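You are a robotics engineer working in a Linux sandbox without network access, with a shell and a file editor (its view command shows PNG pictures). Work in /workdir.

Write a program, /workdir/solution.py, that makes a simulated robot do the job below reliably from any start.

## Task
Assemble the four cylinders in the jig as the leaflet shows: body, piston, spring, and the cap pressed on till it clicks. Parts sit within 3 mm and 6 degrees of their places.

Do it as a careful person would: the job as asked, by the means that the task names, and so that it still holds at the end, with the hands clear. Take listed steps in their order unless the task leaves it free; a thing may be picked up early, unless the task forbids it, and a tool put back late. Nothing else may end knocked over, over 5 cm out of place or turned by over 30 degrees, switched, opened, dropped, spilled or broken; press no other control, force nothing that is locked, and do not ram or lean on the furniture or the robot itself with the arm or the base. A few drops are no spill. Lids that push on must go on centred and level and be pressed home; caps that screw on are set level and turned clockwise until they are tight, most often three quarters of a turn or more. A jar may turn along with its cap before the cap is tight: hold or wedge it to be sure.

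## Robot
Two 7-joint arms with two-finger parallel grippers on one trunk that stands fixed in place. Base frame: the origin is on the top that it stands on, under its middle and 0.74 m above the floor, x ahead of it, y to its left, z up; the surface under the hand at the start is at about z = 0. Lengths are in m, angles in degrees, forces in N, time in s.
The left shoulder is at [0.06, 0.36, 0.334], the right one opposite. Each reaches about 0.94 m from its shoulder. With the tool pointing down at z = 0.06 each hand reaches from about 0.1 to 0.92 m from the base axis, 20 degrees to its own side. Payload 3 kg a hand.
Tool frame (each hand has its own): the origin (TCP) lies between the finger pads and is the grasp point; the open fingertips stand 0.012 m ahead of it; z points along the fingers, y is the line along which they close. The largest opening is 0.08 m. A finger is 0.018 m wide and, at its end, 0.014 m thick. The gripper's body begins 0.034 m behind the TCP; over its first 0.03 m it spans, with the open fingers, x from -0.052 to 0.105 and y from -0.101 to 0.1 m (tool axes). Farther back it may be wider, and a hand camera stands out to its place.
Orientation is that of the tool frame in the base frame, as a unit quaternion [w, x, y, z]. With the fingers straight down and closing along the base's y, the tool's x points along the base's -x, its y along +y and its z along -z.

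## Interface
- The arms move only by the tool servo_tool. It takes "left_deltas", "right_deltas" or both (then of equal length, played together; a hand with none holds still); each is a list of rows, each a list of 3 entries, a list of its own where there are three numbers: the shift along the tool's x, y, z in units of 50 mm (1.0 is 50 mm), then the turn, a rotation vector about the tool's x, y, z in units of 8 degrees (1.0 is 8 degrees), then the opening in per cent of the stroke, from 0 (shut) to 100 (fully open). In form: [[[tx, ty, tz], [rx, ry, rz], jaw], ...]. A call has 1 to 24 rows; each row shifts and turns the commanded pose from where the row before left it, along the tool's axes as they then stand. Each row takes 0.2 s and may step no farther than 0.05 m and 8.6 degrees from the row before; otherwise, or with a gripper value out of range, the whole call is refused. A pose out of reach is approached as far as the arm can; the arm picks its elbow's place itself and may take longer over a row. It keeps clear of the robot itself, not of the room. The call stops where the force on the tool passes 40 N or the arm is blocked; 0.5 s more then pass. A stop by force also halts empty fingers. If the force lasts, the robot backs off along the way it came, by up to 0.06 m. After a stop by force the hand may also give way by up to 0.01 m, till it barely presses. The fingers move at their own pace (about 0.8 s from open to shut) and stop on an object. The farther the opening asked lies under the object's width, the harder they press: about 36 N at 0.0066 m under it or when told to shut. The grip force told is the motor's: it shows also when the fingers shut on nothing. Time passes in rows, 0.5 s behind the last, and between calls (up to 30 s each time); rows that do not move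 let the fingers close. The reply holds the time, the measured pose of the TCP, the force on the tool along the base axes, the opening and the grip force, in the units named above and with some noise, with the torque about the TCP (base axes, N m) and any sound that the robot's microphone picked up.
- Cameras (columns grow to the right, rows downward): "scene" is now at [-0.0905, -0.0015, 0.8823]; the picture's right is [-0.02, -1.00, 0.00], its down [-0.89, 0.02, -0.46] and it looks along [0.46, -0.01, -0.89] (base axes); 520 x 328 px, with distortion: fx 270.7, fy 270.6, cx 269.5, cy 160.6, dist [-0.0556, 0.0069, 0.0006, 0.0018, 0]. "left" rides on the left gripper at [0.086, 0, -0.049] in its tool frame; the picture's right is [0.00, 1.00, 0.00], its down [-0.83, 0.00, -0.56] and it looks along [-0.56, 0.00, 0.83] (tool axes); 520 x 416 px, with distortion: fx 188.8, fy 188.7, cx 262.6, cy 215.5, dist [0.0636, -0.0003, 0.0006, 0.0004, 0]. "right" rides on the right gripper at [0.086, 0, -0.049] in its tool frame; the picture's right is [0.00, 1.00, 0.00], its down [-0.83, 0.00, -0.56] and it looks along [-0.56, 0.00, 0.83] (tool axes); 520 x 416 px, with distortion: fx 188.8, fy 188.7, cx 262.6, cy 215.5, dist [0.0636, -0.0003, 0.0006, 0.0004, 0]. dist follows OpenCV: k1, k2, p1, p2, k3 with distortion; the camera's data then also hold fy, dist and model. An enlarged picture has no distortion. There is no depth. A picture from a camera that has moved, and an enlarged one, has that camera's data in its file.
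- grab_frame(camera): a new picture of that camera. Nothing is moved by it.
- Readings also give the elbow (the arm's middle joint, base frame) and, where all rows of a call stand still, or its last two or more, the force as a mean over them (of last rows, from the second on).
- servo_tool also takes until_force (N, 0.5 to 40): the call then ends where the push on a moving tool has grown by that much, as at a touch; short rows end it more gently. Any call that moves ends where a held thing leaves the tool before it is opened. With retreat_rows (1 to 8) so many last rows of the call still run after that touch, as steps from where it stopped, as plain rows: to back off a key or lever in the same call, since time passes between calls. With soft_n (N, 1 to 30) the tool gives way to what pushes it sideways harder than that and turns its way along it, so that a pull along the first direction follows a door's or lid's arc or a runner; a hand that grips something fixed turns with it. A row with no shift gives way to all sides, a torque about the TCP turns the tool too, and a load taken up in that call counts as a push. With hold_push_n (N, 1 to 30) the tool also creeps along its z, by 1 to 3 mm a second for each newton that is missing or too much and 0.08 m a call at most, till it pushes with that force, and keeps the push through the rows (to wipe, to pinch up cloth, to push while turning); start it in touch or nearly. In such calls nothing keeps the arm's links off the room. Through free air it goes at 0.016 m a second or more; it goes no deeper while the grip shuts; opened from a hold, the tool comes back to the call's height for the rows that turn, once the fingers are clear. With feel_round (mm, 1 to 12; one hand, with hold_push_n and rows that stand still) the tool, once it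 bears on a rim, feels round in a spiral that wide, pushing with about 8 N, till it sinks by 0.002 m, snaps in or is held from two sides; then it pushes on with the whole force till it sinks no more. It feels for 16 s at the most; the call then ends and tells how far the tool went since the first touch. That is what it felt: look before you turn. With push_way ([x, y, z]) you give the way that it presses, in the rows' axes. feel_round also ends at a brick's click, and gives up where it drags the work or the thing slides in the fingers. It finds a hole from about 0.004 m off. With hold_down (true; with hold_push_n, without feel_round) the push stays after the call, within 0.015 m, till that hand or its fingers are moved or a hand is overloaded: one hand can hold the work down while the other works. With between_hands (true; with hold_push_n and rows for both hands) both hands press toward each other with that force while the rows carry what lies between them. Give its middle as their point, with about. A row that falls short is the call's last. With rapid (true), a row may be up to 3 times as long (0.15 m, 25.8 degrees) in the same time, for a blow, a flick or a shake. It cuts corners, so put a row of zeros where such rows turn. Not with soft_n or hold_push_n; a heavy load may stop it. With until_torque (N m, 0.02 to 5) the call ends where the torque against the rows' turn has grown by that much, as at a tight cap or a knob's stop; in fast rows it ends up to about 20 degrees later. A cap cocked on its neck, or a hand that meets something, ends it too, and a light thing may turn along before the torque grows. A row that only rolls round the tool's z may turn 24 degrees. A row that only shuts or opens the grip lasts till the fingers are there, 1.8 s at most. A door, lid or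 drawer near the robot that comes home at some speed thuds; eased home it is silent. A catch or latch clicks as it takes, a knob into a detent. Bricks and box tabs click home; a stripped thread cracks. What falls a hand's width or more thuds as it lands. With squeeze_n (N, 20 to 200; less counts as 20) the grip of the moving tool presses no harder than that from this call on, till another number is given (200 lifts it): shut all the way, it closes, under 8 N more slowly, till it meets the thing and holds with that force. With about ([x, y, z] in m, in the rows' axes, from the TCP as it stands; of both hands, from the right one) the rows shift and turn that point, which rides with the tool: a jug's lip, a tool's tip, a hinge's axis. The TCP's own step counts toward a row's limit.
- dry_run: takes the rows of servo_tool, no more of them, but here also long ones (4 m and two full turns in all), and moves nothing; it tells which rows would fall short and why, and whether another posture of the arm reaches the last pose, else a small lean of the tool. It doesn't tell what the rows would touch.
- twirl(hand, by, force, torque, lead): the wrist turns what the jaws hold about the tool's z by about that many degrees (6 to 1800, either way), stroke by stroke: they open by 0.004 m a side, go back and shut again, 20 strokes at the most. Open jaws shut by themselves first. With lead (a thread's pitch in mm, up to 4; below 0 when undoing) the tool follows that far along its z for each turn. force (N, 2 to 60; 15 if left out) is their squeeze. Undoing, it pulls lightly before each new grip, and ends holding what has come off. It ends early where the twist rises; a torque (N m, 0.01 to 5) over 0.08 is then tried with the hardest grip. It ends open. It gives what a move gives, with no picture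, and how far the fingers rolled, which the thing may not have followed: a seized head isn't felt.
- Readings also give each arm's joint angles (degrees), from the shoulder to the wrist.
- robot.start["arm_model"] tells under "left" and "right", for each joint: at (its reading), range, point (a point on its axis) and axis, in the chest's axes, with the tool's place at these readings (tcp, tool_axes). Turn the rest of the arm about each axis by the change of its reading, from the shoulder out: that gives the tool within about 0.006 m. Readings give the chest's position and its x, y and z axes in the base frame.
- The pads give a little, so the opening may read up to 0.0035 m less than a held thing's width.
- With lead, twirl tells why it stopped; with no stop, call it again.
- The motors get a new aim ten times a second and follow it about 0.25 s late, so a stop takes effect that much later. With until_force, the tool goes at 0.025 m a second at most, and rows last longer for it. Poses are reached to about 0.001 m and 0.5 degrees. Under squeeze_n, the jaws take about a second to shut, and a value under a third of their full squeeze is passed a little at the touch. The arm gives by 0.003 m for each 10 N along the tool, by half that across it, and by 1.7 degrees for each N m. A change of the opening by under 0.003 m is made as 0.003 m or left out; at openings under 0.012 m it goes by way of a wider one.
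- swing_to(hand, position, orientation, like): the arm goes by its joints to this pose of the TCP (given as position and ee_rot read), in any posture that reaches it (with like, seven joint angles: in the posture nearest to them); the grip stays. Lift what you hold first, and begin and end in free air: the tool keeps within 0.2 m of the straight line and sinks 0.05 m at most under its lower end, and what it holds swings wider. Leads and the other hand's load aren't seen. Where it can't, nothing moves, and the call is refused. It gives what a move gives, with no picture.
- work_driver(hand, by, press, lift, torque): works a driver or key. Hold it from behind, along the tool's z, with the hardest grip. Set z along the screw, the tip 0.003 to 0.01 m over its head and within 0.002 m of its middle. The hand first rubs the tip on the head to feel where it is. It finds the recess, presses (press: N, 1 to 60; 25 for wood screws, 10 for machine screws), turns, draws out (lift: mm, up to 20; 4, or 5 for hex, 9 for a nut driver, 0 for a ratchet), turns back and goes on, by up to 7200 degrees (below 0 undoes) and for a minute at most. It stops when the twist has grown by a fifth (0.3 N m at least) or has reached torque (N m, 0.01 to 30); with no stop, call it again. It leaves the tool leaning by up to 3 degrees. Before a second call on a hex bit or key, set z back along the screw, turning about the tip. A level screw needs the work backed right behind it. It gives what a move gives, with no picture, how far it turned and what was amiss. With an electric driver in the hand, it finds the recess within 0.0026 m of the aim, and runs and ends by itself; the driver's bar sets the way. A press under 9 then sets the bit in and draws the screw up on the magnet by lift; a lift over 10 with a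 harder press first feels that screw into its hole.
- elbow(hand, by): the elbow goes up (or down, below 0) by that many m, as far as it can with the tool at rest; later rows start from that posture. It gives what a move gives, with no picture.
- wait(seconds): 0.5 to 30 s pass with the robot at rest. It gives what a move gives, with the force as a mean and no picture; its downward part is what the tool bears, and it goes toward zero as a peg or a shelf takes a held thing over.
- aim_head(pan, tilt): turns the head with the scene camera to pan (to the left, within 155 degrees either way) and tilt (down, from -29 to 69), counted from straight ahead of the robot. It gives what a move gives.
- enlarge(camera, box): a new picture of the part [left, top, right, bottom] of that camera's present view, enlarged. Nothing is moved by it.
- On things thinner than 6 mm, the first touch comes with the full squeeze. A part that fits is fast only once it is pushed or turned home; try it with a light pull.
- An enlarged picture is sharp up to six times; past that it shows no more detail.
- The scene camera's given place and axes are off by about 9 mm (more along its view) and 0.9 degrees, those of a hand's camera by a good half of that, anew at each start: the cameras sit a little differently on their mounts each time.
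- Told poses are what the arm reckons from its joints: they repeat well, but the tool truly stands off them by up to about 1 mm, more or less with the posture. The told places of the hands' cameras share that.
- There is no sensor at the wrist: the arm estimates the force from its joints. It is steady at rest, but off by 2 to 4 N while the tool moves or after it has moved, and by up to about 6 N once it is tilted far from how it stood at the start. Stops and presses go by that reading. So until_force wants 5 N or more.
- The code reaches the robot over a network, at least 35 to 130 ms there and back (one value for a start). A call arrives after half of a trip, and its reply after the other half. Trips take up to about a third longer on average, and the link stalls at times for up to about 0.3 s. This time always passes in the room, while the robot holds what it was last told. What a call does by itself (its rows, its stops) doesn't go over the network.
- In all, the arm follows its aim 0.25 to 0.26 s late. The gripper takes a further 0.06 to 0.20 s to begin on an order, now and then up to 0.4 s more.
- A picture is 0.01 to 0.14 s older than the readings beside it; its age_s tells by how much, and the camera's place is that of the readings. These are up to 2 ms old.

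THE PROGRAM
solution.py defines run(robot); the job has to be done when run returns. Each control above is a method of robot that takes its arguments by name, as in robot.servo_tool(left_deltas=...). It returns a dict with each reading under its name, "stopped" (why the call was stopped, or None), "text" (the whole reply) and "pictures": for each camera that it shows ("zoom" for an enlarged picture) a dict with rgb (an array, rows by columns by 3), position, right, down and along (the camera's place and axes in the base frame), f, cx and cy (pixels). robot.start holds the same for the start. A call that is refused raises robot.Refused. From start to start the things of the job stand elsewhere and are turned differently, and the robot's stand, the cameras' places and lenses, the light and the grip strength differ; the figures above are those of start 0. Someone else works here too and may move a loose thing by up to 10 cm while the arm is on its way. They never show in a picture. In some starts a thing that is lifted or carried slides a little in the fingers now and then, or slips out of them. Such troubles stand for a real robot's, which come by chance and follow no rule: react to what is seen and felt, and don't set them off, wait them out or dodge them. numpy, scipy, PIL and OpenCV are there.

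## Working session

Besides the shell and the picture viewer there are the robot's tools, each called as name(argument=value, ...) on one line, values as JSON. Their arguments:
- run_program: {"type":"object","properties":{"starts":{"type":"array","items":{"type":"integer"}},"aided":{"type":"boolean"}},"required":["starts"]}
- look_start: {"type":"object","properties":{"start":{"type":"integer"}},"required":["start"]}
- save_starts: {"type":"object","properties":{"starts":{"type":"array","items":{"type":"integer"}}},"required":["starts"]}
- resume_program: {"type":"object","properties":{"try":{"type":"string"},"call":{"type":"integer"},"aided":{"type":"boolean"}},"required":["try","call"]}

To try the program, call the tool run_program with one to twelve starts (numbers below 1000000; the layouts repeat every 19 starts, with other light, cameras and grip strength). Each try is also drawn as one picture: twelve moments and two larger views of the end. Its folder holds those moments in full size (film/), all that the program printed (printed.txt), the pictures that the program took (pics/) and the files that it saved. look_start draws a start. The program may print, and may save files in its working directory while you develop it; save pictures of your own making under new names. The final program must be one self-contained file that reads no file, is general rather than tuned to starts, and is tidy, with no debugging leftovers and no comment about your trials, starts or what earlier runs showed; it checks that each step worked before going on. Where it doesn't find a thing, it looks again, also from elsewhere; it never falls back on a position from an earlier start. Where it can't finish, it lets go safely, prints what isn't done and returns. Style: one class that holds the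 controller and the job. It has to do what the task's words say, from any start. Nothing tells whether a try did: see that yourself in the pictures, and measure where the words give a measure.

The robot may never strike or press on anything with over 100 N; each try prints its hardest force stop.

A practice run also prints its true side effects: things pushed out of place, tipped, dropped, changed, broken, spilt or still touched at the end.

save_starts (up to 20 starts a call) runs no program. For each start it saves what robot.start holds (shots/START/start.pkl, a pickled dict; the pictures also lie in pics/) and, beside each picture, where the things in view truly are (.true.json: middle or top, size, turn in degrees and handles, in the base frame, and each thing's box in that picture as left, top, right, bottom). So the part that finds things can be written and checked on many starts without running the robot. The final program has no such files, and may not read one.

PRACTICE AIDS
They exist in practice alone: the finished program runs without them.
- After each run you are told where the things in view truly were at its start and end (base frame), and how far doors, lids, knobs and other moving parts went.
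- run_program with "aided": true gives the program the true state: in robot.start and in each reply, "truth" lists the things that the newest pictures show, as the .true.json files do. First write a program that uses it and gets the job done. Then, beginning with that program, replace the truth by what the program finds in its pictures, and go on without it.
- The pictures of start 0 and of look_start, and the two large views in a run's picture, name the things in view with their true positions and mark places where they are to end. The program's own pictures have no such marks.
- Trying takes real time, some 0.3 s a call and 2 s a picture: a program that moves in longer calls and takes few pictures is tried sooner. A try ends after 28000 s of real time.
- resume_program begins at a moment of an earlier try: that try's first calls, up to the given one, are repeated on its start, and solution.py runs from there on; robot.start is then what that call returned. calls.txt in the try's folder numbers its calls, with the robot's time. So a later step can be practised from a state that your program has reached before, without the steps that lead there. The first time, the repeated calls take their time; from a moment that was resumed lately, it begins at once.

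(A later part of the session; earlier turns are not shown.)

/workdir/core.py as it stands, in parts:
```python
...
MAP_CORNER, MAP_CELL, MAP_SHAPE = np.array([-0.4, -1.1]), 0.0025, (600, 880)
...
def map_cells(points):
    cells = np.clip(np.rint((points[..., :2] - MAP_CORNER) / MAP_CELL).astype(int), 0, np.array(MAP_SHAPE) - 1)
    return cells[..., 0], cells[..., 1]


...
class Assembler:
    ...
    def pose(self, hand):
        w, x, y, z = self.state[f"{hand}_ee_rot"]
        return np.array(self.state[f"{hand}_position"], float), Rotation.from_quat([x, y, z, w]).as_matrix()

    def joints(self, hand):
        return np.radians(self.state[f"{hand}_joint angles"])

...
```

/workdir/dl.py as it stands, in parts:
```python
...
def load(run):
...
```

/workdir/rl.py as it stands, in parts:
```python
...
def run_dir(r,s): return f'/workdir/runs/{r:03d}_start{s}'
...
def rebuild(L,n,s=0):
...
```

```bash
cd /workdir; cat src/20_motion.py src/30_travel.py
```

```text
class Assembler:
    """Holds the controller for both arms and the job."""

    def __init__(self, robot):
        self.robot = robot
        self.state = robot.start
        self.jaw = {hand: 100.0 for hand in HANDS}
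        self.mount = {camera: np.zeros(6) for camera in HANDS + ("scene",)}
        self.jig = {}
        self.held = dict.fromkeys(HANDS)
        self.bumps = {hand: [] for hand in HANDS}
        self.hand_skin = np.vstack([box_skin(low, high, 0.008) for low, high in HAND_BOXES])
        self.bench = self.heights = np.full(MAP_SHAPE, 0.18, np.float32)
        self.parts, self.doubted, self.failed_grasps = [], [], []
        self.last_seen, self.search_stands = None, list(SEARCH_STANDS)
        self.seats, self.wanted, self.stacks = [], [], []
        self.clicked, self.pressed = set(), set()
        self.seat_cost = functools.cache(self.seat_cost)
        self.lens = {camera: make_view(robot.start["pictures"][camera]) for camera in self.mount}
        self.arm = {}
        for hand in HANDS:
            model, chest = robot.start["arm_model"][hand], np.array(robot.start["chest position"])
            self.arm[hand] = SimpleNamespace(
                at=np.radians(model["at"]), range=np.radians(model["range"]), axes=unit(np.array(model["axis"])),
                points=np.array(model["point"]) + chest, tcp=np.array(model["tcp"]) + chest,
                tool=Rotation.from_matrix(np.array(model["tool_axes"]).T).as_matrix())

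    # ---------------------------------------------------------------- kinematics

    def pose(self, hand):
        w, x, y, z = self.state[f"{hand}_ee_rot"]
        return np.array(self.state[f"{hand}_position"], float), Rotation.from_quat([x, y, z, w]).as_matrix()

    def joints(self, hand):
        return np.radians(self.state[f"{hand}_joint angles"])

    def shoulder(self, hand):
        return self.arm[hand].points[0]

    def outward(self, hand, point):
        """The level vector from a hand's shoulder to a point."""
        return (np.asarray(point) - self.shoulder(hand)) * [1, 1, 0]

    def chain(self, hand, joints):
        """The tool's place and axes, and each joint's point and axis, at these joint angles."""
        arm = self.arm[hand]
        turn, shift, points, axes = np.eye(3), np.zeros(3), [], []
        for point, axis, angle in zip(arm.points, arm.axes, joints - arm.at):
            points.append(turn @ point + shift)
            axes.append(turn @ axis)
            step = turned(axes[-1] * angle)
            turn, shift = step @ turn, step @ (shift - points[-1]) + points[-1]
        return turn @ arm.tcp + shift, turn @ arm.tool, np.array(points), np.array(axes)

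    def overrun(self, hand, joints, room):
        low, high = self.arm[hand].range.T
        return joints - np.clip(joints, low + room, high - room)

    def solve(self, hand, place, axes, joints):
        """The joint angles nearest to the given ones for a tool pose, or None."""
        for _ in range(20):
            tcp, tool, points, spins = self.chain(hand, joints)
            error = np.r_[place - tcp, 0.3 * tool @ turn_between(tool, axes)]
            if np.linalg.norm(error) < 5e-4:
                return joints
            slope = np.vstack([np.cross(spins, tcp - points).T, 0.3 * spins.T])
            joints = joints + np.linalg.solve(slope.T @ slope + 2e-5 * np.eye(7), slope.T @ error)
        return None

    def strain(self, hand, joints):
        """How awkward postures are: near joint ends, with the elbow swung out or the wrist flipped."""
        over = self.overrun(hand, joints, JOINT_ROOM) / JOINT_ROOM
        strain = 4 * np.sum(over ** 2, -1) + 1.5 * joints[..., 2] ** 2 + 0.2 * joints[..., 4] ** 2
        return np.where(self.overrun(hand, joints, JOINT_LEAST_ROOM).any(-1), np.inf, strain)

    def postures(self, hand, place, axes):
        """The easiest posture of each kind for a tool pose, as (strain, joints), from a scan of the last joint."""
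        tcp, _, points, spins = self.chain(hand, np.zeros(7))
        upper, fore, wrist_to_tcp = points[3] - points[0], points[4] - points[3], tcp - points[4]
        signs = np.round(spins.sum(1))
        q7 = np.tile(np.arange(*self.arm[hand].range[6], 0.03), 2) * signs[6]
        sixth = Rotation.from_matrix(axes) * Rotation.from_euler("z", -q7[:, None])
        back = sixth.inv().apply(points[0] - place + sixth.apply(wrist_to_tcp))
        bend = (np.sum(back ** 2, 1) - upper @ upper - fore @ fore) / (2 * np.linalg.norm(upper) * np.linalg.norm(fore))
        q4 = np.arctan2(upper[0], upper[2]) - np.arctan2(fore[0], fore[2]) + np.arccos(np.clip(bend, -1, 1))
        fourth_back = -Rotation.from_euler("y", -q4[:, None]).apply(upper) - fore
        sine = -back[:, 1] / fourth_back[:, 0]
        q5 = np.arcsin(np.clip(sine, -1, 1))
        q5 = np.where(np.arange(len(q5)) < len(q5) // 2, q5, wrapped(np.pi - q5))
        q6 = wrapped(np.arctan2(fourth_back[:, 0] * np.cos(q5), fourth_back[:, 2]) - np.arctan2(back[:, 0], back[:, 2]))
        third = (sixth * Rotation.from_euler("YZY", -np.c_[q6, q5, q4])).as_matrix()
        q3 = np.arctan(-third[:, 2, 1] / (third[:, 2, 0] + 1e-12))
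        second = third @ Rotation.from_euler("z", -q3[:, None]).as_matrix()
        q1, q2 = np.arctan2(-second[:, 0, 1], second[:, 1, 1]), np.arctan2(-second[:, 2, 0], second[:, 2, 2])
        joints = np.c_[q1, q2, q3, q4, q5, q6, q7] * signs
        strain = np.where((abs(bend) < 0.97) & (abs(sine) < 1), self.strain(hand, joints), np.inf)
        kinds = np.digitize(joints[:, 4], np.radians([-70, 70]))
        best = [np.argmin(np.where(kinds == kind, strain, np.inf)) for kind in np.unique(kinds[np.isfinite(strain)])]
        return [(float(strain[k]), joints[k]) for k in sorted(best, key=lambda k: strain[k])]

    def follow(self, hand, joints, poses, room=0.7 * JOINT_LEAST_ROOM):
        """The postures along straight tool moves through these poses, or None where a joint runs out."""
        start, path = self.chain(hand, joints)[:2], [joints]
        allowed = abs(self.overrun(hand, joints, room))
        for end in poses:
            for place, axes in between(start, end, 0.04, 15):
                joints = self.solve(hand, place, axes, joints)
                if joints is None or (abs(self.overrun(hand, joints, room)) > allowed).any():
                    return None
                path.append(joints)
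            start = end
        return path

    def easiest(self, options, like=None):
        """Poses, given as (cost, hand, place, axes), each with a posture, in the order of cost and strain together."""
        order = itertools.count()
        queue = sorted((cost, next(order), hand, place, axes, None) for cost, hand, place, axes in options)
        while queue:
            cost, _, hand, place, axes, joints = heapq.heappop(queue)
            if joints is not None:
                yield hand, place, axes, joints
                continue
            for strain, joints in self.postures(hand, place, axes):
                change = abs(joints - (self.joints(hand) if like is None else like))
                total = cost + strain + 0.1 * change.max() + 0.3 * change[4]
                heapq.heappush(queue, (total, next(order), hand, place, axes, joints))

    # ---------------------------------------------------------------- motion

    def trail(self, hand, poses, step):
        """The tool's pose and all the steps from there through these poses."""
        trail = [self.pose(hand)]
        for end in poses:
            trail += between(trail[-1], end, step, 8)
        return trail

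    def rows(self, hand, poses, step):
        return [[((place - last) @ last_axes / 0.05).tolist(), (np.degrees(turn_between(last_axes, axes)) / 8).tolist(), self.jaw[hand]]
                for (last, last_axes), (place, axes) in itertools.pairwise(self.trail(hand, poses, step))]

    def take_reply(self, hand, reply):
        """Keeps a move's readings, with any click or loss that it tells of; tells whether the move ran to its end."""
        self.state = reply
        if re.search("heard.*(snap|click)", reply["text"]):
            self.clicked |= {k for k, seat in enumerate(self.seats) if len(self.stacks[k]) >= 3
                             and np.linalg.norm((seat.place - self.pose(hand)[0])[:2]) < 0.02}
        if "left the tool" in str(reply["stopped"]):
            self.last_seen = self.pose(hand)[0]
        return not reply["stopped"] and "out of reach" not in reply["text"]

    def servo(self, hand, rows, **options):
        """Plays rows; tells whether they all ran."""
        return all(self.take_reply(hand, self.robot.servo_tool(**{f"{hand}_deltas": rows[first:first + 24]}, **options))
                   for first in range(0, len(rows), 24))

    def glide(self, hand, place, axes=None, step=0.03, **options):
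        axes = self.pose(hand)[1] if axes is None else axes
        return self.servo(hand, self.rows(hand, [(np.asarray(place, float), axes)], step), **options)

    def swing(self, hand, place, axes, joints):
        x, y, z, w = Rotation.from_matrix(axes).as_quat()
        try:
            reply = self.robot.swing_to(hand=hand, position=[float(v) for v in place],
                                        orientation=[w, x, y, z], like=np.degrees(joints).tolist())
        except self.robot.Refused:
            self.state = dict(self.state, stopped=None)
            return False
        return self.take_reply(hand, reply)

    def stay(self, hand, **options):
        return self.servo(hand, [[[0, 0, 0], [0, 0, 0], self.jaw[hand]]] * 3, **options)

    def set_jaw(self, hand, opening, **options):
        self.jaw[hand] = float(np.clip(opening / STROKE, 0, 1) * 100)
        self.stay(hand, **options)

    # ---------------------------------------------------------------- travel

    def tool_room(self, place, axes, skin):
        """How far points of the tool stay over the things on the bench and off the arms' feet."""
        points = place + skin @ axes.T
        room = np.min(points[:, 2] - self.heights[map_cells(points)])
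        low = points[points[:, 2] < 0.45, :2]
        for hand in HANDS:
            room = min(room, 2 * (np.linalg.norm(low - self.shoulder(hand)[:2], axis=1).min(initial=1) - FOOT_RADIUS))
        return room

    def arm_room(self, hand, joints):
        """How far the elbow, forearm and wrist stay off the bench, the walls and the other arm's foot."""
        points, spins = self.chain(hand, joints)[2:]
        elbow, wrist = points[3], points[4]
        middles = np.array([elbow - 0.04 * spins[3], elbow + 0.04 * spins[3], (elbow + wrist) / 2,
                            wrist - 0.04 * spins[5], wrist + 0.04 * spins[5], points[6]])
        skin = (middles[:, None] + 0.07 * unit(box_skin(-np.ones(3), np.ones(3), 1.0))).reshape(-1, 3)
        foot = self.shoulder(HANDS[1 - HANDS.index(hand)])[:2]
        return min(np.min(skin[:, 2] - self.heights[map_cells(skin)]),
                   np.linalg.norm(skin[:, :2] - foot, axis=1).min() - FOOT_RADIUS)

    def is_clear(self, hand, path, margin):
        load = [skin_of(self.held[hand])[::7]] if self.held[hand] else []
        skin = np.vstack([self.hand_skin, finger_skin(self.state[f"{hand}_opening"])] + load)
        return all(self.tool_room(*self.chain(hand, joints)[:2], skin) > margin and self.arm_room(hand, joints) > 0
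                   and all(abs(joints - bump).max() > 0.15 for bump in self.bumps[hand]) for joints in path)

    def gate(self, hand, place, height, radius):
        """A place raised to a height; with a radius, also drawn in to easy reach and kept so far from the arms' feet."""
        outward = self.outward(hand, place)
        place = place - unit(outward) * max(np.linalg.norm(outward) - EASY_REACH, 0) * (radius > 0)
        outward = min((self.outward(arm, place) for arm in HANDS), key=np.linalg.norm)
        return place + UP * max(height - place[2], 0) + unit(outward) * max(radius - np.linalg.norm(outward), 0)

    def lane(self, hand, joints, height, radius, strict=True):
        """Poses that lead from a posture up and out to its gate, and the posture there; None if there is no way."""
        place, axes = self.chain(hand, joints)[:2]
        for radius, knee in itertools.product(np.unique(np.maximum(radius, (0, 0.28, 0.32, 0.37, 0.42))), (0.045, 0.02, 0.0)):
            poses = [(self.gate(hand, place, min(height, place[2] + knee), 0), axes), (self.gate(hand, place, height, radius), axes)]
            path = self.follow(hand, joints, poses, 0.7 * JOINT_LEAST_ROOM * strict)
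            if path and (not strict or self.is_clear(hand, path[1:], 0.0) and self.strain(hand, path[-1]) < 4):
                return poses, path[-1]
        return None

    def route(self, hand, now, joints):
        """A clear way between two postures: poses to leave by, the posture to swing to (or None), poses to end by."""
        goal = self.chain(hand, joints)[:2]

        def suits(poses, margin):
            path = self.follow(hand, now, poses)
            fits = path and self.strain(hand, path[-1]) < self.strain(hand, joints) + 0.5
            return fits and abs(path[-1] - joints).max() < 0.6 and self.is_clear(hand, path[1:-1], margin)

        if abs(now - joints).max() < 1.3 and suits([goal], 0.008):
            return [goal], None, []
        for height, radius in ((0.11, 0), (0.15, 0), (0.15, 0.26), (0.22, 0.26), (0.3, 0.32), (0.36, 0.37)):
            out = self.lane(hand, now, height, radius) or self.lane(hand, now, height, radius, strict=False)
            back = self.lane(hand, joints, height, radius)
            if out is None or back is None:
                continue
            sweep = np.linspace(out[1], back[1], 2 + int(abs(back[1] - out[1]).max() / 0.12))
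            if not self.is_clear(hand, sweep[1:-1], 0.015):
                continue
            across, ending = [self.chain(hand, step)[:2] for step in sweep[1:-1]], back[0][::-1] + [goal]
            if abs(back[1] - out[1]).max() < 1.8 and suits(out[0] + across + ending, 0.0):
                return out[0] + across + ending, None, []
            if height > 0.12:
                return out[0], back[1], ending
        return None

    def travel(self, hand, place, axes, joints):
        """Takes the tool to a pose in that posture, over whatever stands between; at need by way of the parked posture."""
        bumps = len(self.bumps[hand])
        for direct in (True, True, False, True):
            route = self.route(hand, self.joints(hand), joints) if direct or self.is_parked(hand) else None
            if route is not None:
                leaving, posture, ending = route
                (ending or leaving)[-1] = (place, axes)
                if self.run_through(hand, leaving) and posture is not None and self.swing_through(hand, *ending[0], posture):
                    self.run_through(hand, ending)
            elif self.is_parked(hand) or not self.route(hand, PARKED, joints):
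                return False
            else:
                self.withdraw(hand)
            if np.linalg.norm(self.pose(hand)[0] - place) < 0.004 and abs(self.joints(hand) - joints).max() < 0.8:
                return True
            if len(self.bumps[hand]) > bumps:
                break
        return False

    def has_bumped(self, hand):
        """Whether the last move met something; that posture is shunned from then on."""
        bumped = re.search("blocked|passed its limit", str(self.state["stopped"]))
        if bumped:
            self.bumps[hand].append(self.joints(hand))
        return bool(bumped)

    def run_through(self, hand, poses):
        """Follows poses; an arm that meets something goes a little way back as it came."""
        trail = self.trail(hand, poses, 0.04)
        if self.servo(hand, self.rows(hand, poses, 0.04)):
            return True
        if self.has_bumped(hand):
            place, axes = self.pose(hand)
            nearest = np.argmin([np.linalg.norm(np.r_[place - step[0], 0.3 * turn_between(axes, step[1])]) for step in trail])
            self.servo(hand, self.rows(hand, trail[max(nearest - 3, 0):max(nearest, 1)][::-1], 0.03))
        return False

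    def swing_through(self, hand, place, axes, joints):
        """Swings to a posture; an arm that meets something swings back."""
        start = (*self.pose(hand), self.joints(hand))
        if self.swing(hand, place, axes, joints):
            return True
        if self.has_bumped(hand):
            self.swing(hand, *start)
        return False

    def withdraw(self, hand):
        """Gets out of a tight spot: up, out over everything, and from there to the parked posture."""
        place, axes = self.pose(hand)
        self.run_through(hand, [(place + UP * 0.04, axes), (self.gate(hand, place + UP * 0.04, 0.36, 0.38), axes)])
        if self.pose(hand)[0][2] > 0.2:
            self.swing_through(hand, *self.chain(hand, PARKED)[:2], PARKED)

    def go_to_best(self, options, margin=0.01, like=None):
        """Goes to the easiest of some poses that is clear."""
        clear = (choice for choice in self.easiest(options, like) if self.is_clear(choice[0], [choice[3]], margin))
        return any(self.travel(*choice) for choice in itertools.islice(clear, 5))

    def is_parked(self, hand):
        return abs(self.joints(hand) - PARKED).max() < 0.3

    def park(self, hand):
        """Raises an arm over its own foot, out of the other's way and the head camera's."""
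        if not self.is_parked(hand) and not self.travel(hand, *self.chain(hand, PARKED)[:2], PARKED):
            raise RuntimeError(f"the {hand} arm could not be raised out of the way")

    def take_turn(self, hand):
        self.park(HANDS[1 - HANDS.index(hand)])
```

```bash
cd /workdir; cat > t62.py <<'E'
import sys
from rl import *
r,s,n=map(int,sys.argv[1:4]); h=sys.argv[4]; L=load(run_dir(r,s)); a=rebuild(L,n,s)
place,axes=a.pose(h); q=a.joints(h) if hasattr(a,'joints') else None
H=np.clip(a.heights/0.15,0,1)**0.5; im=cv2.applyColorMap(np.uint8(H*255),cv2.COLORMAP_JET)
im=cv2.resize(im,None,fx=3,fy=3,interpolation=cv2.INTER_NEAREST)
P=place+a.hand_skin@axes.T
room=P[:,2]-a.heights[map_cells(P)]
print('least room',room.min(),P[room.argmin()],a.hand_skin[room.argmin()],'lowest',P[P[:,2].argmin()],a.hand_skin[P[:,2].argmin()])
for p in P[P[:,2]<0.08]:
    c=(p[:2]-MAP_CORNER)/MAP_CELL*3; cv2.circle(im,(int(c[1]),int(c[0])),1,(255,255,255),-1)
c=((place[:2]-MAP_CORNER)/MAP_CELL*3).astype(int); cv2.circle(im,(c[1],c[0]),4,(0,0,255),-1)
print('elbow',a.state[h+'_elbow'])
cv2.imwrite('v/a.png',im[max(c[0]-450,0):c[0]+450,max(c[1]-600,0):c[1]+600][::-1,::-1])
E
python3 t62.py 24 2 423 right; ls runs/024_start2/film | head -20
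```

```text
least room 0.021122401091034727 [0.4981 0.212  0.0321] [-0.053 -0.016 -0.05 ] lowest [0.4729 0.1917 0.0271] [-0.053  0.016 -0.043]
elbow [0.211, -0.0809, 0.411]
00_0s.png
01_33s.png
02_72s.png
03_97s.png
04_171s.png
05_244s.png
06_340s.png
07_469s.png
08_653s.png
09_766s.png
10_897s.png
11_1018s.png
```

View /workdir/v/a.png

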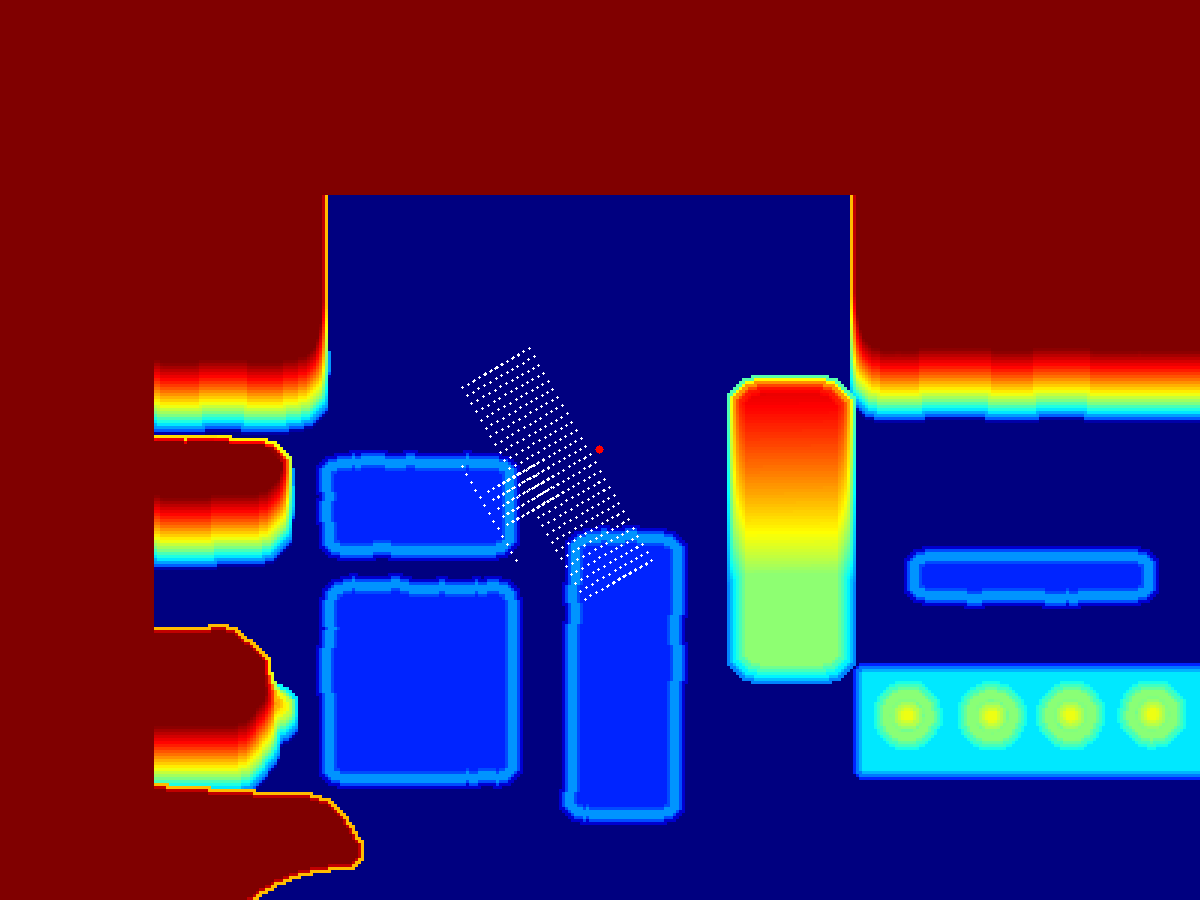

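View /workdir/runs/024_start2/film/08_653s.png

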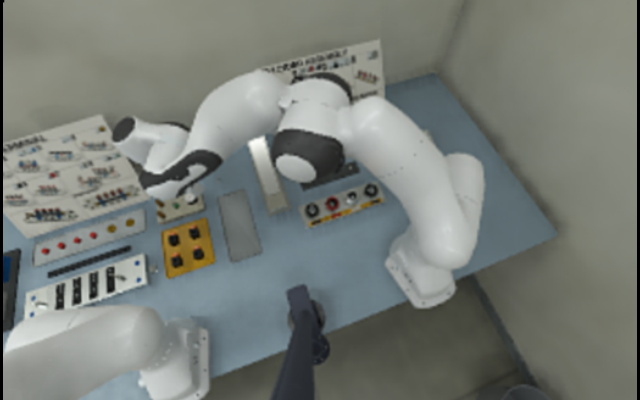

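```bash
cd /workdir; cat src/12_map.py; cat src/40_calib.py; ls runs/024_start2; cat runs/024_start2/printed.txt | tail -20
```

```text
def hue(rgb):
    red, green, blue = np.moveaxis(np.log(rgb + 6), -1, 0)
    return np.stack([blue - red, green - (red + blue) / 2], -1)


def beside_hand(view, pixels):
    """Which pixels of a hand camera's whole picture the open hand leaves free."""
    column, row = np.moveaxis((pixels - view.centre) / view.focal, -1, 0)
    return in_picture(view, pixels) & ((row < 0.25) | ((abs(column) < 0.33) & (row < 0.84)))


def bench_hue(views, jig):
    """The hue of the bare bench, taken in front of the jig."""
    grid = on_jig(jig, level_grid((-0.1, -0.12), (-0.03, 0.12), -jig[2], 0.01))
    hues = [sample(hue(smoothed(view)), project(view, grid))[beside_hand(view, project(view, grid))] for view in views]
    return np.median(np.vstack(hues), 0)


def bare_cells(view, usual):
    """The map's cells that a view shows as bare bench, and those that it covers at all."""
    rgb, hues = smoothed(view), hue(smoothed(view, 1.0))
    for _ in range(3):
        alike = hues[np.linalg.norm(hues - usual, axis=2) < 0.07]
        usual = alike.mean(0) if len(alike) else usual
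    bare = np.linalg.norm((hues - usual) / [0.1, 0.06], axis=2) < 1
    bare &= (rgb.max(2) < 250) & (rgb.min(2) > 25)
    bare = cv2.morphologyEx(np.float32(bare), cv2.MORPH_OPEN, np.ones((3, 3)))
    pixels = np.vstack([project(view, band) for band in np.array_split(map_places(), 12)])
    return (sample(bare, pixels) > 0.5) & in_picture(view, pixels), beside_hand(view, pixels)


def edge_heights(views, cells, covered, edge, outward):
    """How high things stand along their outlines, by how much of the bench they hide from each view."""
    steps = np.arange(1, 80) * MAP_CELL
    heights = np.zeros((len(views), len(edge)))
    for height, view, (bare, shown) in zip(heights, views, cells):
        away = (edge - view.place) * [1, 1, 0]
        distance = np.linalg.norm(away, axis=1)
        line = map_cells(edge[:, None] + unit(away)[:, None] * steps[:, None])
        first = np.argmax(bare[line], 1)
        hidden = np.arange(len(steps)) <= first[:, None]
        telling = (abs(distance / view.place[2] - 1) < 0.6) & (np.sum(unit(away)[:, :2] * outward, 1) > 0.5)
        telling &= (shown[line] | ~hidden).all(1) & ((covered[line] & hidden).sum(1) < 3)
        height[:] = telling * view.place[2] * first * MAP_CELL / (distance + steps[first])
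    return np.sort(heights, 0)[-2]


def survey_heights(views, hues):
    """The heights of what stands on the bench: flat things as trays, tall ones roofed by a plane, wide ones as boards."""
    cells = [bare_cells(view, usual) for view, usual in zip(views, hues)]
    patches = ndimage.label(np.sum([bare for bare, _ in cells], 0) >= 3)[0]
    covered = (patches == 0) | (np.bincount(patches.ravel())[patches] < 400)
    covered = cv2.morphologyEx(np.uint8(covered), cv2.MORPH_OPEN, cv2.getStructuringElement(cv2.MORPH_ELLIPSE, (11, 11))) > 0
    depth = ndimage.distance_transform_edt(covered) * MAP_CELL
    heights = np.where(depth > 0.0075, TRAY_FLOOR, TRAY_RIM) * covered
    outline = covered & (depth < 1.5 * MAP_CELL)
    outward = -unit(np.stack(np.gradient(ndimage.gaussian_filter(covered * 1.0, 3)), -1)[outline])
    places, rims = map_places() + UP, np.zeros(MAP_SHAPE)
    rims[outline] = edge_heights(views, cells, covered, map_places()[outline], outward)
    cores, count = ndimage.label(depth > 0.027)
    distance, nearest = ndimage.distance_transform_edt(cores == 0, return_indices=True)
    things = cores[tuple(nearest)] * (covered & (distance * MAP_CELL < 0.04))
    ahead = places[..., 0] - np.maximum.accumulate(np.where(covered, -1, places[..., 0]))
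    for thing in (things == k for k in range(1, count + 1)):
        tall = thing & (rims > 0.045)
        if depth[thing].max() > 0.11:
            heights[thing] = np.minimum(0.01 + 2.7 * ahead[thing], TALLEST)
        elif tall.sum() >= 20:
            roof = least_squares(lambda plane: places[tall] @ plane - rims[tall], np.zeros(3), loss="cauchy", f_scale=0.005).x
            heights[thing] = np.clip(1.12 * places[thing] @ roof, 0.04, TALLEST)
    return heights


def guessed_heights(jig):
    """Heights to keep over before the bench has been surveyed: low things, and taller ones toward the back."""
    behind = map_places()[..., 0] - jig[0] - 0.14
    return np.clip(0.065 + 0.55 * behind, 0.065, TALLEST - 0.01)


def over_plate(jig, points, margin=0.0):
    local = (points - jig[:3]) @ turned(UP * jig[3]) - PLATE_MIDDLE
    return np.all(abs(local[..., :2]) < np.array(PLATE_SIZE) / 2 + margin, -1)


def fenced(heights, jig):
    """Heights with the jig in them and with the station's sides, its back and the head's post as walls."""
    x, y, _ = np.moveaxis(map_places(), -1, 0)
    heights = np.where((x < 0.05) | (np.hypot(x - 0.06, abs(y) - 0.36) < FOOT_RADIUS + 0.01), 0, heights)
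    heights = np.maximum(heights, over_plate(jig, map_places()) * PLATE_HEIGHT)
    walls = (abs(y - jig[1]) > STATION_HALF_WIDTH) & (abs(y) > 0.525) | (x > jig[0] + WALL_BEHIND_STRIP) | (np.hypot(x + 0.04, y) < 0.07)
    return np.float32(np.where(walls, 2.0, heights))

    # ---------------------------------------------------------------- cameras

    def frame(self, camera):
        self.lens[camera] = make_view(self.robot.grab_frame(camera=camera)["pictures"][camera], self.mount[camera])
        return self.lens[camera]

    def lens_at(self, hand, place, axes):
        """The model of a hand's camera with the tool at this pose."""
        lens = SimpleNamespace(**vars(self.lens[hand]))
        lens.told_place, lens.told_axes = place + axes @ CAMERA_ON_TOOL, axes @ CAMERA_AXES
        return remount(lens, self.mount[hand])

    def enlarge(self, hand, points):
        """An enlarged picture of these points from where the hand is."""
        box = box_around(self.lens_at(hand, *self.pose(hand)), points)
        reply = self.robot.enlarge(camera=hand, box=[int(round(v)) for v in box])
        return make_view(reply["pictures"]["zoom"], self.mount[hand])

    def look_down(self, hand, point, height, yaw, like=None):
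        """Brings a hand's camera over a point, or as nearly so as the arm and the things around allow."""
        outward = azimuth(self.outward(hand, point))
        slants = [np.zeros(3), 0.8 * heading(outward)]
        slants += [slant * heading(outward + way) for slant in (0.2, 0.45) for way in range(0, 360, 90)]
        options = []
        for turn, tilt, slant, more in itertools.product((0, -45, 45, -100, 100, 180), (8, 22, 36), slants, (0, 0.05, 0.11)):
            axes, eye = tool_axes(yaw + turn, tilt), point + (UP + slant) * (height + more)
            place, sight = eye - axes @ CAMERA_ON_TOOL, np.linspace(point + UP * 0.04, eye, 30)
            column, row = project(self.lens_at(hand, place, axes), point) / self.lens[hand].rgb.shape[1::-1]
            hidden = np.mean(sight[:, 2] < self.bench[map_cells(sight)] - 0.015)
            if 0.17 < row < 0.6:
                cost = abs(turn) / 60 + tilt / 60 + 5 * np.linalg.norm(slant) + 8 * more + abs(column - 0.5) + 12 * hidden
                options.append((cost, hand, place, axes))
        return self.go_to_best(options, 0.015, like)

    def find_jig(self):
        """The jig's rough pose by the head camera; the head turns if the jig isn't in view."""
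        for pan in (None, 0, -25, 25):
            if pan is not None:
                self.state = self.robot.aim_head(pan=pan, tilt=60)
            score, jig = match_strip(self.frame("scene"), (0.1, -0.5), (0.6, 0.5), np.radians(np.arange(-30, 31, 3)), 0.003)
            if score > 0.12:
                return jig
        raise RuntimeError("the jig was not found")

    def calibrate(self, hand, rough):
        """Finds a hand camera's true mount, and the jig as that arm reckons, from views of the label strip."""
        side = 1 if hand == "right" else -1
        views = []
        for roll, tilt, distance, shift in CALIBRATION_STANDS:
            aim = on_jig(rough, [shift[0], side * shift[1], 0])
            outward = self.outward(hand, aim)
            lean = turned(np.cross(UP, unit(outward)) * np.clip((0.36 - np.linalg.norm(outward)) * 4, 0, 0.6))
            axes = lean @ tool_axes(azimuth(outward) + side * roll, tilt)
            if self.go_to_best([(more * 20, hand, aim - (distance + more) * axes[:, 2], axes) for more in (0, 0.03)]):
                views.append(self.frame(hand))
        self.mount[hand], self.jig[hand] = fit_mount(views, rough)
        return views
calls.txt
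film
film.png
log.pkl
pics
printed.txt
solution.py
trace.txt
Not done: cylinder 4 from the left lacks spring, cap.
stacks [4, 4, 4, 2] pressed [0, 1, 2] calls 619 pics 147 time 1018.5 bumps 0 search_near@142 withdraw@184 withdraw@272 withdraw@289 search_near@391 put_down@407 put_down@420 measure@428 search_near@430 search_near@450 put_down@467 measure@475 search_near@478 put_down@500 withdraw@505
```

```bash
cd /workdir; cat src/10_geom.py; cat src/14_shapes.py src/15_fit.py
```

```text
def unit(vector):
    return vector / np.maximum(np.linalg.norm(vector, axis=-1, keepdims=True), 1e-12)


def turned(rotvec):
    return cv2.Rodrigues(np.asarray(rotvec, float))[0]


def turn_between(first, second):
    """The rotation vector, in the first's axes, that leads to the second orientation."""
    return Rotation.from_matrix(first.T @ second).as_rotvec()


def wrapped(angle):
    return (angle + np.pi) % (2 * np.pi) - np.pi


def heading(degrees):
    return np.array([np.cos(np.radians(degrees)), np.sin(np.radians(degrees)), 0.0])


def azimuth(vector):
    return np.degrees(np.arctan2(vector[1], vector[0]))


def tool_axes(yaw, tilt=0.0):
    """Fingers down with the camera looking toward yaw; a tilt above 0 raises the camera's side."""
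    return turned(UP * np.radians(yaw)) @ np.diag([-1.0, 1.0, -1.0]) @ turned([0, np.radians(tilt), 0])


def make_view(picture, mount=np.zeros(6)):
    """A picture with its camera model; mount is the camera's true place in its told frame."""
    u, _, vt = np.linalg.svd(np.array([picture["right"], picture["down"], picture["along"]], float).T)
    view = SimpleNamespace(
        rgb=np.asarray(picture["rgb"], np.uint8), told_axes=u @ vt,
        told_place=np.array(picture["position"], float),
        focal=np.array([picture["f"], picture.get("fy", picture["f"])], float),
        centre=np.array([picture["cx"], picture["cy"]], float),
        dist=np.array(picture.get("dist", np.zeros(5)), float), fields={}, screens=[])
    return remount(view, mount)


def smoothed(view, blur=0.7):
    return cv2.GaussianBlur(np.float32(view.rgb), (0, 0), blur)


def remount(view, mount):
    view.axes = view.told_axes @ turned(mount[3:])
    view.place = view.told_place + view.told_axes @ mount[:3]
    return view


def project(view, points):
    local = (np.asarray(points) - view.place) @ view.axes
    depth = np.maximum(local[..., 2], 1e-4)
    x, y = np.clip(local[..., 0] / depth, -2.2, 2.2), np.clip(local[..., 1] / depth, -2.2, 2.2)
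    k1, k2, p1, p2, k3 = view.dist
    r2 = x * x + y * y
    gain = 1 + r2 * (k1 + r2 * (k2 + r2 * k3))
    lens = [x * gain + 2 * p1 * x * y + p2 * (r2 + 2 * x * x), y * gain + p1 * (r2 + 2 * y * y) + 2 * p2 * x * y]
    return np.stack(lens, -1) * view.focal + view.centre


def in_picture(view, pixels, border=2):
    height, width = view.rgb.shape[:2]
    return np.all((pixels >= border) & (pixels <= np.array([width, height]) - 1 - border), -1)


def sample(image, pixels):
    image, pixels = np.asarray(image, np.float32), np.asarray(pixels, np.float32)
    return cv2.remap(image, pixels[..., 0], pixels[..., 1], cv2.INTER_LINEAR, borderMode=cv2.BORDER_REPLICATE)


def level_grid(low, high, z, step):
    x, y = np.meshgrid(np.arange(low[0], high[0], step), np.arange(low[1], high[1], step), indexing="ij")
    return np.stack([x, y, np.full_like(x, z)], -1)


def seek_edges(view, points, tangents, reach, colour=None):
    """The strongest step across each model edge, in any colour or toward the given one: pixel, normal, strength."""
    pixels = project(view, points)
    along = unit(project(view, points + 1e-4 * tangents) - pixels)
    normals = np.stack([-along[:, 1], along[:, 0]], 1)
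    offsets = np.arange(-reach - 1.5, reach + 1.6, 0.5)
    profile = sample(smoothed(view), pixels[:, None] + offsets[None, :, None] * normals[:, None])
    step = profile[:, 2:] - profile[:, :-2]
    step = np.linalg.norm(step @ EDGE_COLOURS, axis=2) if colour is None else np.maximum(step @ colour, 0)
    before, here, after, offsets = step[:, :-2], step[:, 1:-1], step[:, 2:], offsets[2:-2]
    peaks = np.where((here >= before) & (here > after), here, 0)
    best = np.argmax(peaks * np.exp(-0.5 * (offsets / reach) ** 2), 1)
    a, b, c, strength = (values[np.arange(len(points)), best] for values in (before, here, after, peaks))
    shift = offsets[best] + 0.25 * np.clip((a - c) / np.minimum(a - 2 * b + c, -1e-6), -1, 1)
    return pixels + shift[:, None] * normals, normals, strength * in_picture(view, pixels, 4)


def edge_misses(view, points, found):
    pixels, normals, strength = found
    return np.sum((project(view, points) - pixels) * normals, 1)[strength > 0]


def label_middles():
    return np.array([[0.0, (1.5 - k) * SEAT_PITCH, 0.0] for k in range(4)])


def strip_edges():
    """Points and tangents along the outlines of the strip and its labels, with yellow on the same side of all."""
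    points, tangents = [], []
    for middle, size, count, way in [(np.zeros(3), STRIP_SIZE, 30, -1)] + [(m, LABEL_SIZE, 10, 1) for m in label_middles()]:
        for side in (-1, 1):
            points += [middle + [side * size[0] / 2, t * size[1], 0] for t in np.linspace(-0.4, 0.4, count)]
            points += [middle + [t * size[0], side * size[1] / 2, 0] for t in np.linspace(-0.3, 0.3, 8)]
            tangents += [[0.0, side * way, 0.0]] * count + [[-side * way, 0.0, 0.0]] * 8
    return np.array(points), np.array(tangents)


def on_jig(jig, points):
    """Jig-frame points in the base frame; jig is the strip's x, y, z and turn."""
    return np.asarray(points) @ turned(UP * jig[3]).T + jig[:3]


def match_strip(view, low, high, turns, step):
    """The best pose of the yellow strip between two corners of the bench, and its score."""
    grid = level_grid(np.array(low) - 0.14, np.array(high) + 0.14, STRIP_HEIGHT, step)
    pixels = project(view, grid)
    red, green, blue = np.moveaxis(sample(smoothed(view), pixels) + 8, -1, 0)
    yellow = (np.clip((np.minimum(red, 1.3 * green) - blue) / red, 0, 1) * in_picture(view, pixels)).astype(np.float32)
    half = int(0.14 / step)
    around = np.stack(np.meshgrid(*[np.arange(-half, half + 1) * step] * 2, indexing="ij"), -1)
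    best = (-1.0, None)
    for turn in turns:
        across, along = np.moveaxis(around @ turned(UP * turn)[:2, :2], -1, 0)
        strip = (abs(across) < STRIP_SIZE[0] / 2) & (abs(along) < STRIP_SIZE[1] / 2)
        labels = (abs(across) < LABEL_SIZE[0] / 2) & (abs(along % SEAT_PITCH - SEAT_PITCH / 2) < LABEL_SIZE[1] / 2)
        plain = strip & ~labels
        rest = (abs(across) < STRIP_SIZE[0]) & (abs(along) < STRIP_SIZE[1] / 2 + 0.008) & ~plain
        scores = cv2.matchTemplate(yellow, np.float32(plain / plain.sum() - rest / rest.sum()), cv2.TM_CCORR)
        row, column = np.unravel_index(np.argmax(scores), scores.shape)
        if scores[row, column] > best[0]:
            best = (scores[row, column], np.append(grid[row + half, column + half], turn))
    return best


def between(start, end, step, turn_step):
    """Evenly spaced poses after start, up to end, at most step (m) and turn_step (degrees) apart."""
    shift, turn = end[0] - start[0], turn_between(start[1], end[1])
    count = int(np.ceil(max(np.linalg.norm(shift) / step, np.degrees(np.linalg.norm(turn)) / turn_step, 1)))
    return [(start[0] + shift * k / count, start[1] @ turned(turn * k / count)) for k in range(1, count + 1)]


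def box_skin(low, high, step):
    """Points on the faces of a box."""
    counts = np.ceil((np.array(high) - low) / step).astype(int) + 1
    cells = np.indices(counts).reshape(3, -1).T
    cells = cells[((cells == 0) | (cells == counts - 1)).any(1)]
    return low + cells / (counts - 1) * (np.array(high) - low)


@functools.lru_cache(32)
def finger_skin(opening, widest=0.0):
    """Points on both fingers in the tool frame, or on the room that they take on their way in from a wider opening."""
    inner, outer = opening / 2, max(opening, widest) / 2
    finger = np.vstack([box_skin((-0.009, inner, -0.008), (0.009, outer + 0.014, 0.012), 0.004),
                        box_skin((-0.011, inner + 0.006, -0.034), (0.011, outer + 0.024, -0.016), 0.006)])
    return np.vstack([finger, finger * [1, -1, 1]])


def map_cells(points):
    cells = np.clip(np.rint((points[..., :2] - MAP_CORNER) / MAP_CELL).astype(int), 0, np.array(MAP_SHAPE) - 1)
    return cells[..., 0], cells[..., 1]


def map_places():
    return np.dstack([MAP_CORNER + np.moveaxis(np.indices(MAP_SHAPE), 0, -1) * MAP_CELL, np.zeros(MAP_SHAPE)])


def with_slopes(heights):
    """Heights with a steep skirt around them, so that room beside a thing counts as room above it."""
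    rings = heights.astype(np.float32)
    sloped = rings.copy()
    for k in range(1, 7):
        shape = cv2.MORPH_CROSS if k % 2 else cv2.MORPH_RECT
        rings = cv2.dilate(rings, cv2.getStructuringElement(shape, (3, 3)))
        sloped = np.maximum(sloped, np.minimum(rings - 2 * k * MAP_CELL, rings * (1 - (k / 7) ** 2)))
    return sloped


def box_around(view, points):
    """The part of a picture that shows these points, no smaller than is sharp when enlarged."""
    size = np.array(view.rgb.shape[1::-1])
    pixels = project(view, points).reshape(-1, 2)
    low, high = np.clip(pixels.min(0), 0, size), np.clip(pixels.max(0), 0, size)
    span = np.maximum(high - low, 0.6 * (high - low).max())
    span = np.minimum(np.maximum(span, size / 6), size)
    low = np.clip((low + high - span) / 2, 0, size - span)
    return np.r_[low, low + span]


@functools.cache
def shape_of(section):
    """A round thing's corners in m, and a raster (0.1 mm) of its inside by radius and height."""
    corners = np.array(SECTIONS[section], float)
    inside = cv2.fillPoly(np.zeros((600, 300), np.uint8), [np.int32(np.rint(corners * 10) + [0, 10])], 1)
    return corners / 1000, cv2.erode(inside, np.ones((5, 5))) > 0


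def is_inside(thing, points):
    height = (points - thing.place) @ thing.axis
    radius = np.linalg.norm(points - thing.place - height[..., None] * thing.axis, axis=-1)
    return shape_of(thing.section)[1][np.clip(height * 1e4 + 10, 0, 599).astype(int), np.clip(radius * 1e4, 0, 299).astype(int)]


def is_hidden(things, points, eye):
    rays = points[:, None] + unit(eye - points)[:, None] * np.geomspace(0.0005, 0.06, 48)[:, None]
    return np.any([np.zeros(len(points), bool)] + [is_inside(thing, rays).any(1) for thing in things], 0)


def make_thing(name, place, axis=UP):
    """A part, or a seat, by the middle of its foot and its axis."""
    section, colour, face, grip, width, tilts = PARTS.get(name, (name,) + (None,) * 5)
    return SimpleNamespace(name=name, section=section, colour=colour, face=face, grip=grip, width=width, tilts=tilts,
                           height=round(shape_of(section)[0][:, 1].max(), 3), place=np.array(place, float), axis=unit(axis))


def middle_of(thing):
    return thing.place + thing.axis * thing.height / 2


def stands(thing):
    return thing.axis[2] > 0.7


def lowest(thing):
    radius, height = shape_of(thing.section)[0].T
    return thing.place[2] + np.min(height * thing.axis[2] - radius * np.hypot(*thing.axis[:2]))


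def resting(name, spot, tilt=0, yaw=0):
    """A part that stands or lies with its middle over a spot."""
    thing = make_thing(name, np.zeros(3), UP * np.cos(np.radians(tilt)) + heading(yaw) * np.sin(np.radians(tilt)))
    thing.place = spot - middle_of(thing) * [1, 1, 0] - UP * lowest(thing)
    return thing


def spokes(axis, toward, count):
    """Evenly spread directions across an axis, the first as near to the given one as can be."""
    first = unit(np.cross(np.cross(axis, toward + [1e-5, 2e-5, 0]), axis))
    angles = np.arange(count)[:, None] * 2 * np.pi / count
    return np.cos(angles) * first + np.sin(angles) * np.cross(axis, first)


def skin_of(thing):
    """Points all over a thing."""
    corners, around = shape_of(thing.section)[0], spokes(thing.axis, UP, 72)
    section = np.vstack([np.linspace(a, b, 2 + int(np.linalg.norm(b - a) / 0.002)) for a, b in zip(corners, np.roll(corners, -1, 0))])
    return np.vstack([thing.place + height * thing.axis + radius * around for radius, height in section])


def outline(things, eye, step=0.002):
    """Points and tangents on the edges and sides of things, as far as they can be seen from the eye."""
    points, tangents = [], []
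    for thing in things:
        corners, toward = shape_of(thing.section)[0], eye - middle_of(thing)
        for (radius, height), (next_radius, next_height) in zip(corners, np.roll(corners, -1, 0)):
            ring = spokes(thing.axis, toward, 4 * int(np.ceil(1.5 * radius / step)))
            points.append(thing.place + height * thing.axis + radius * ring)
            tangents.append(np.cross(thing.axis, ring))
            front, side = spokes(thing.axis, toward, 4)[:2]
            if radius == next_radius and next_height > height + 0.003 and toward @ front > radius:
                heights = np.arange(height + step / 2, next_height, step / 2)[:, None]
                cosine = radius / (toward @ front)
                for sine in np.sqrt(1 - cosine ** 2) * np.array([-1, 1]):
                    points.append(thing.place + heights * thing.axis + radius * (cosine * front + sine * side))
                    tangents.append(np.tile(thing.axis, (len(heights), 1)))
    points, tangents = np.vstack(points), np.vstack(tangents)
    seen = ~is_hidden(things, points, eye)
    return points[seen], tangents[seen]


def slopes(image, blur):
    down, right = np.gradient(cv2.GaussianBlur(image, (0, 0), blur), axis=(0, 1))
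    return down, right


def edge_field(rgb, blur):
    """A picture's sharp steps: the doubled angle of their normal, as a vector that nears length 1 with contrast."""
    levels = np.log(rgb + 15) @ EDGE_COLOURS.astype(np.float32)
    down, right = slopes(levels, blur)
    steep, broad = (np.sqrt(np.sum(np.square(pair), (0, 3))) for pair in ((down, right), slopes(levels, 3 * blur + 1)))
    contrast = np.maximum(steep - broad, 0)[..., None] * (3.5 * blur + 1)
    return unit(np.stack([np.sum(right ** 2 - down ** 2, 2), np.sum(2 * right * down, 2)], -1)) * contrast / (contrast + 0.08)


def field_of(view, thing, spread):
    """A view's edges, widened by so many m at a thing's distance."""
    scale = view.focal[0] / max((middle_of(thing) - view.place) @ view.axes[:, 2], 0.03)
    blur, spread = round(max(0.0001 * scale, 0.6), 1), round(max(spread * scale, 0.3), 1)
    if blur not in view.fields:
        view.fields[blur] = np.float16(edge_field(np.float32(view.rgb), blur))
    field = cv2.GaussianBlur(np.float32(view.fields[blur]), (0, 0), spread) * float(np.hypot(1, spread / np.hypot(blur, 0.5)))
    return field / np.maximum(np.sqrt(field[..., :1] ** 2 + field[..., 1:] ** 2), 1)


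def pattern_of(view, things):
    """The points of things' outline that a view shows, and weights that rate a field there from 0 to 1."""
    points, tangents = outline(things, view.place)
    pixels = project(view, points)
    used = in_picture(view, pixels) & ~is_hidden(view.screens, points, view.place)
    along, across = unit(project(view, points + 1e-4 * tangents) - pixels)[used].T
    return points[used], np.stack([across ** 2 - along ** 2, -2 * along * across], -1) / max(used.sum(), len(used) / 2, 1)


def match_map(view, things, reach, step):
    """How well each thing fits a view when shifted over a level square: the shifts, and a map of scores for each."""
    first = things[0]
    middle = first.place + first.axis * first.face[1] if first.face and stands(first) else middle_of(first)
    half, count = int(0.045 / step), int(reach / step)
    offsets = np.arange(-count - half, count + half + 1) * step
    shifts = np.stack(np.broadcast_arrays(offsets[None, :], offsets[:, None], 0), -1)
    pixels = project(view, middle + shifts)
    field = sample(field_of(view, first, 0.6 * step), pixels) * in_picture(view, pixels)[..., None]
    maps = []
    for thing in things:
        points, weights = pattern_of(view, [thing])
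        rays = points - view.place
        on_level = view.place + rays * (middle[2] - view.place[2]) / np.minimum(rays[:, 2:], -1e-3)
        cells = np.clip(np.rint((on_level - middle)[:, :2] / step).astype(int) + half, 0, 2 * half)
        pattern = np.zeros((2 * half + 1, 2 * half + 1, 2), np.float32)
        np.add.at(pattern, (cells[:, 1], cells[:, 0]), weights)
        maps.append(cv2.matchTemplate(field, pattern, cv2.TM_CCORR))
    return shifts[half:-half, half:-half], np.array(maps)


def scorer(views, things, spread):
    """A function of a shift and a turn of things that tells how well their outline then fits each view."""
    pivot = middle_of(things[0])
    patterns = [(view, field_of(view, things[0], spread), *pattern_of(view, things)) for view in views]

    def scores(shift=np.zeros(3), turn=np.zeros(3)):
        rotation = turned(turn).T
        return np.array([np.sum(sample(field, project(view, (points - pivot) @ rotation + pivot + shift)[None]) * weights)
                         if len(points) else 0.0 for view, field, points, weights in patterns])
    return scores


def carried(thing, place, axes):
    """A thing known in the tool's frame, with the tool at this pose."""
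    return make_thing(thing.name, place + axes @ thing.place, axes @ thing.axis)


def in_tool(thing, place, axes):
    return make_thing(thing.name, (thing.place - place) @ axes, thing.axis @ axes)


def moved(things, shift, turn=np.zeros(3)):
    pivot, rotation = middle_of(things[0]), turned(turn)
    return [make_thing(thing.name, pivot + shift + rotation @ (thing.place - pivot), rotation @ thing.axis) for thing in things]


def refine(views, things, ways, blurs=(0.001, 0.0004, 0.00015)):
    """Things moved as one to where they fit the views best; ways are the shifts and turns (six numbers) open to them."""
    for blur in blurs:
        scores = scorer(views, things, blur)
        start = np.vstack([np.zeros(len(ways)), np.eye(len(ways))]) * blur
        best = minimize(lambda x: -scores(*np.split(x @ ways, 2)).sum(), start[0], method="Nelder-Mead",
                        options=dict(initial_simplex=start, xatol=blur / 10, fatol=1.0, maxfev=60 * len(ways))).x
        things = moved(things, *np.split(best @ ways, 2))
    return things


def fit_mount(views, rough):
    """A camera's true mount and the jig's pose that explain the label strip's edges in all views."""
    points, tangents = strip_edges()
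    on_label = (abs(points[:, 0]) < 0.007) & (abs(points[:, 1]) < 0.12)

    def seek(view, jig, reach, colour, used):
        pixels, normals, strength = seek_edges(view, on_jig(jig, points), tangents @ turned(UP * jig[3]).T, reach, colour)
        return pixels, normals, strength * used * (strength > 0.25 * np.percentile(strength, 80))

    seen = []
    for view in views:
        remount(view, np.zeros(6))
        turns = rough[3] + np.radians(np.arange(-6, 7, 2))
        score, jig = match_strip(view, rough[:2] - 0.05, rough[:2] + 0.05, turns, 0.0015)
        if score > 0.1:
            for reach in (10, 5, 2):
                found = seek(view, jig, reach, YELLOW, True)
                jig = least_squares(lambda pose: edge_misses(view, on_jig(pose, points), found), jig,
                                    loss="soft_l1", x_scale=0.001).x
            seen.append((view, seek(view, jig, 1.5, None, on_label)))
    if len(seen) < 4:
        raise RuntimeError("the jig's label strip was not seen often enough")

    def misses(values):
        edges = on_jig(np.insert(values[6:], 2, STRIP_HEIGHT), points)
        return np.concatenate([edge_misses(remount(view, values[:6]), edges, found) for view, found in seen])

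    values = least_squares(misses, np.r_[np.zeros(6), rough[[0, 1, 3]]], loss="soft_l1", f_scale=0.5, x_scale=0.001).x
    if np.percentile(abs(misses(values)), 80) > 1.0:
        raise RuntimeError("the views of the label strip do not agree")
    return values[:6], np.insert(values[6:], 2, STRIP_HEIGHT)
```

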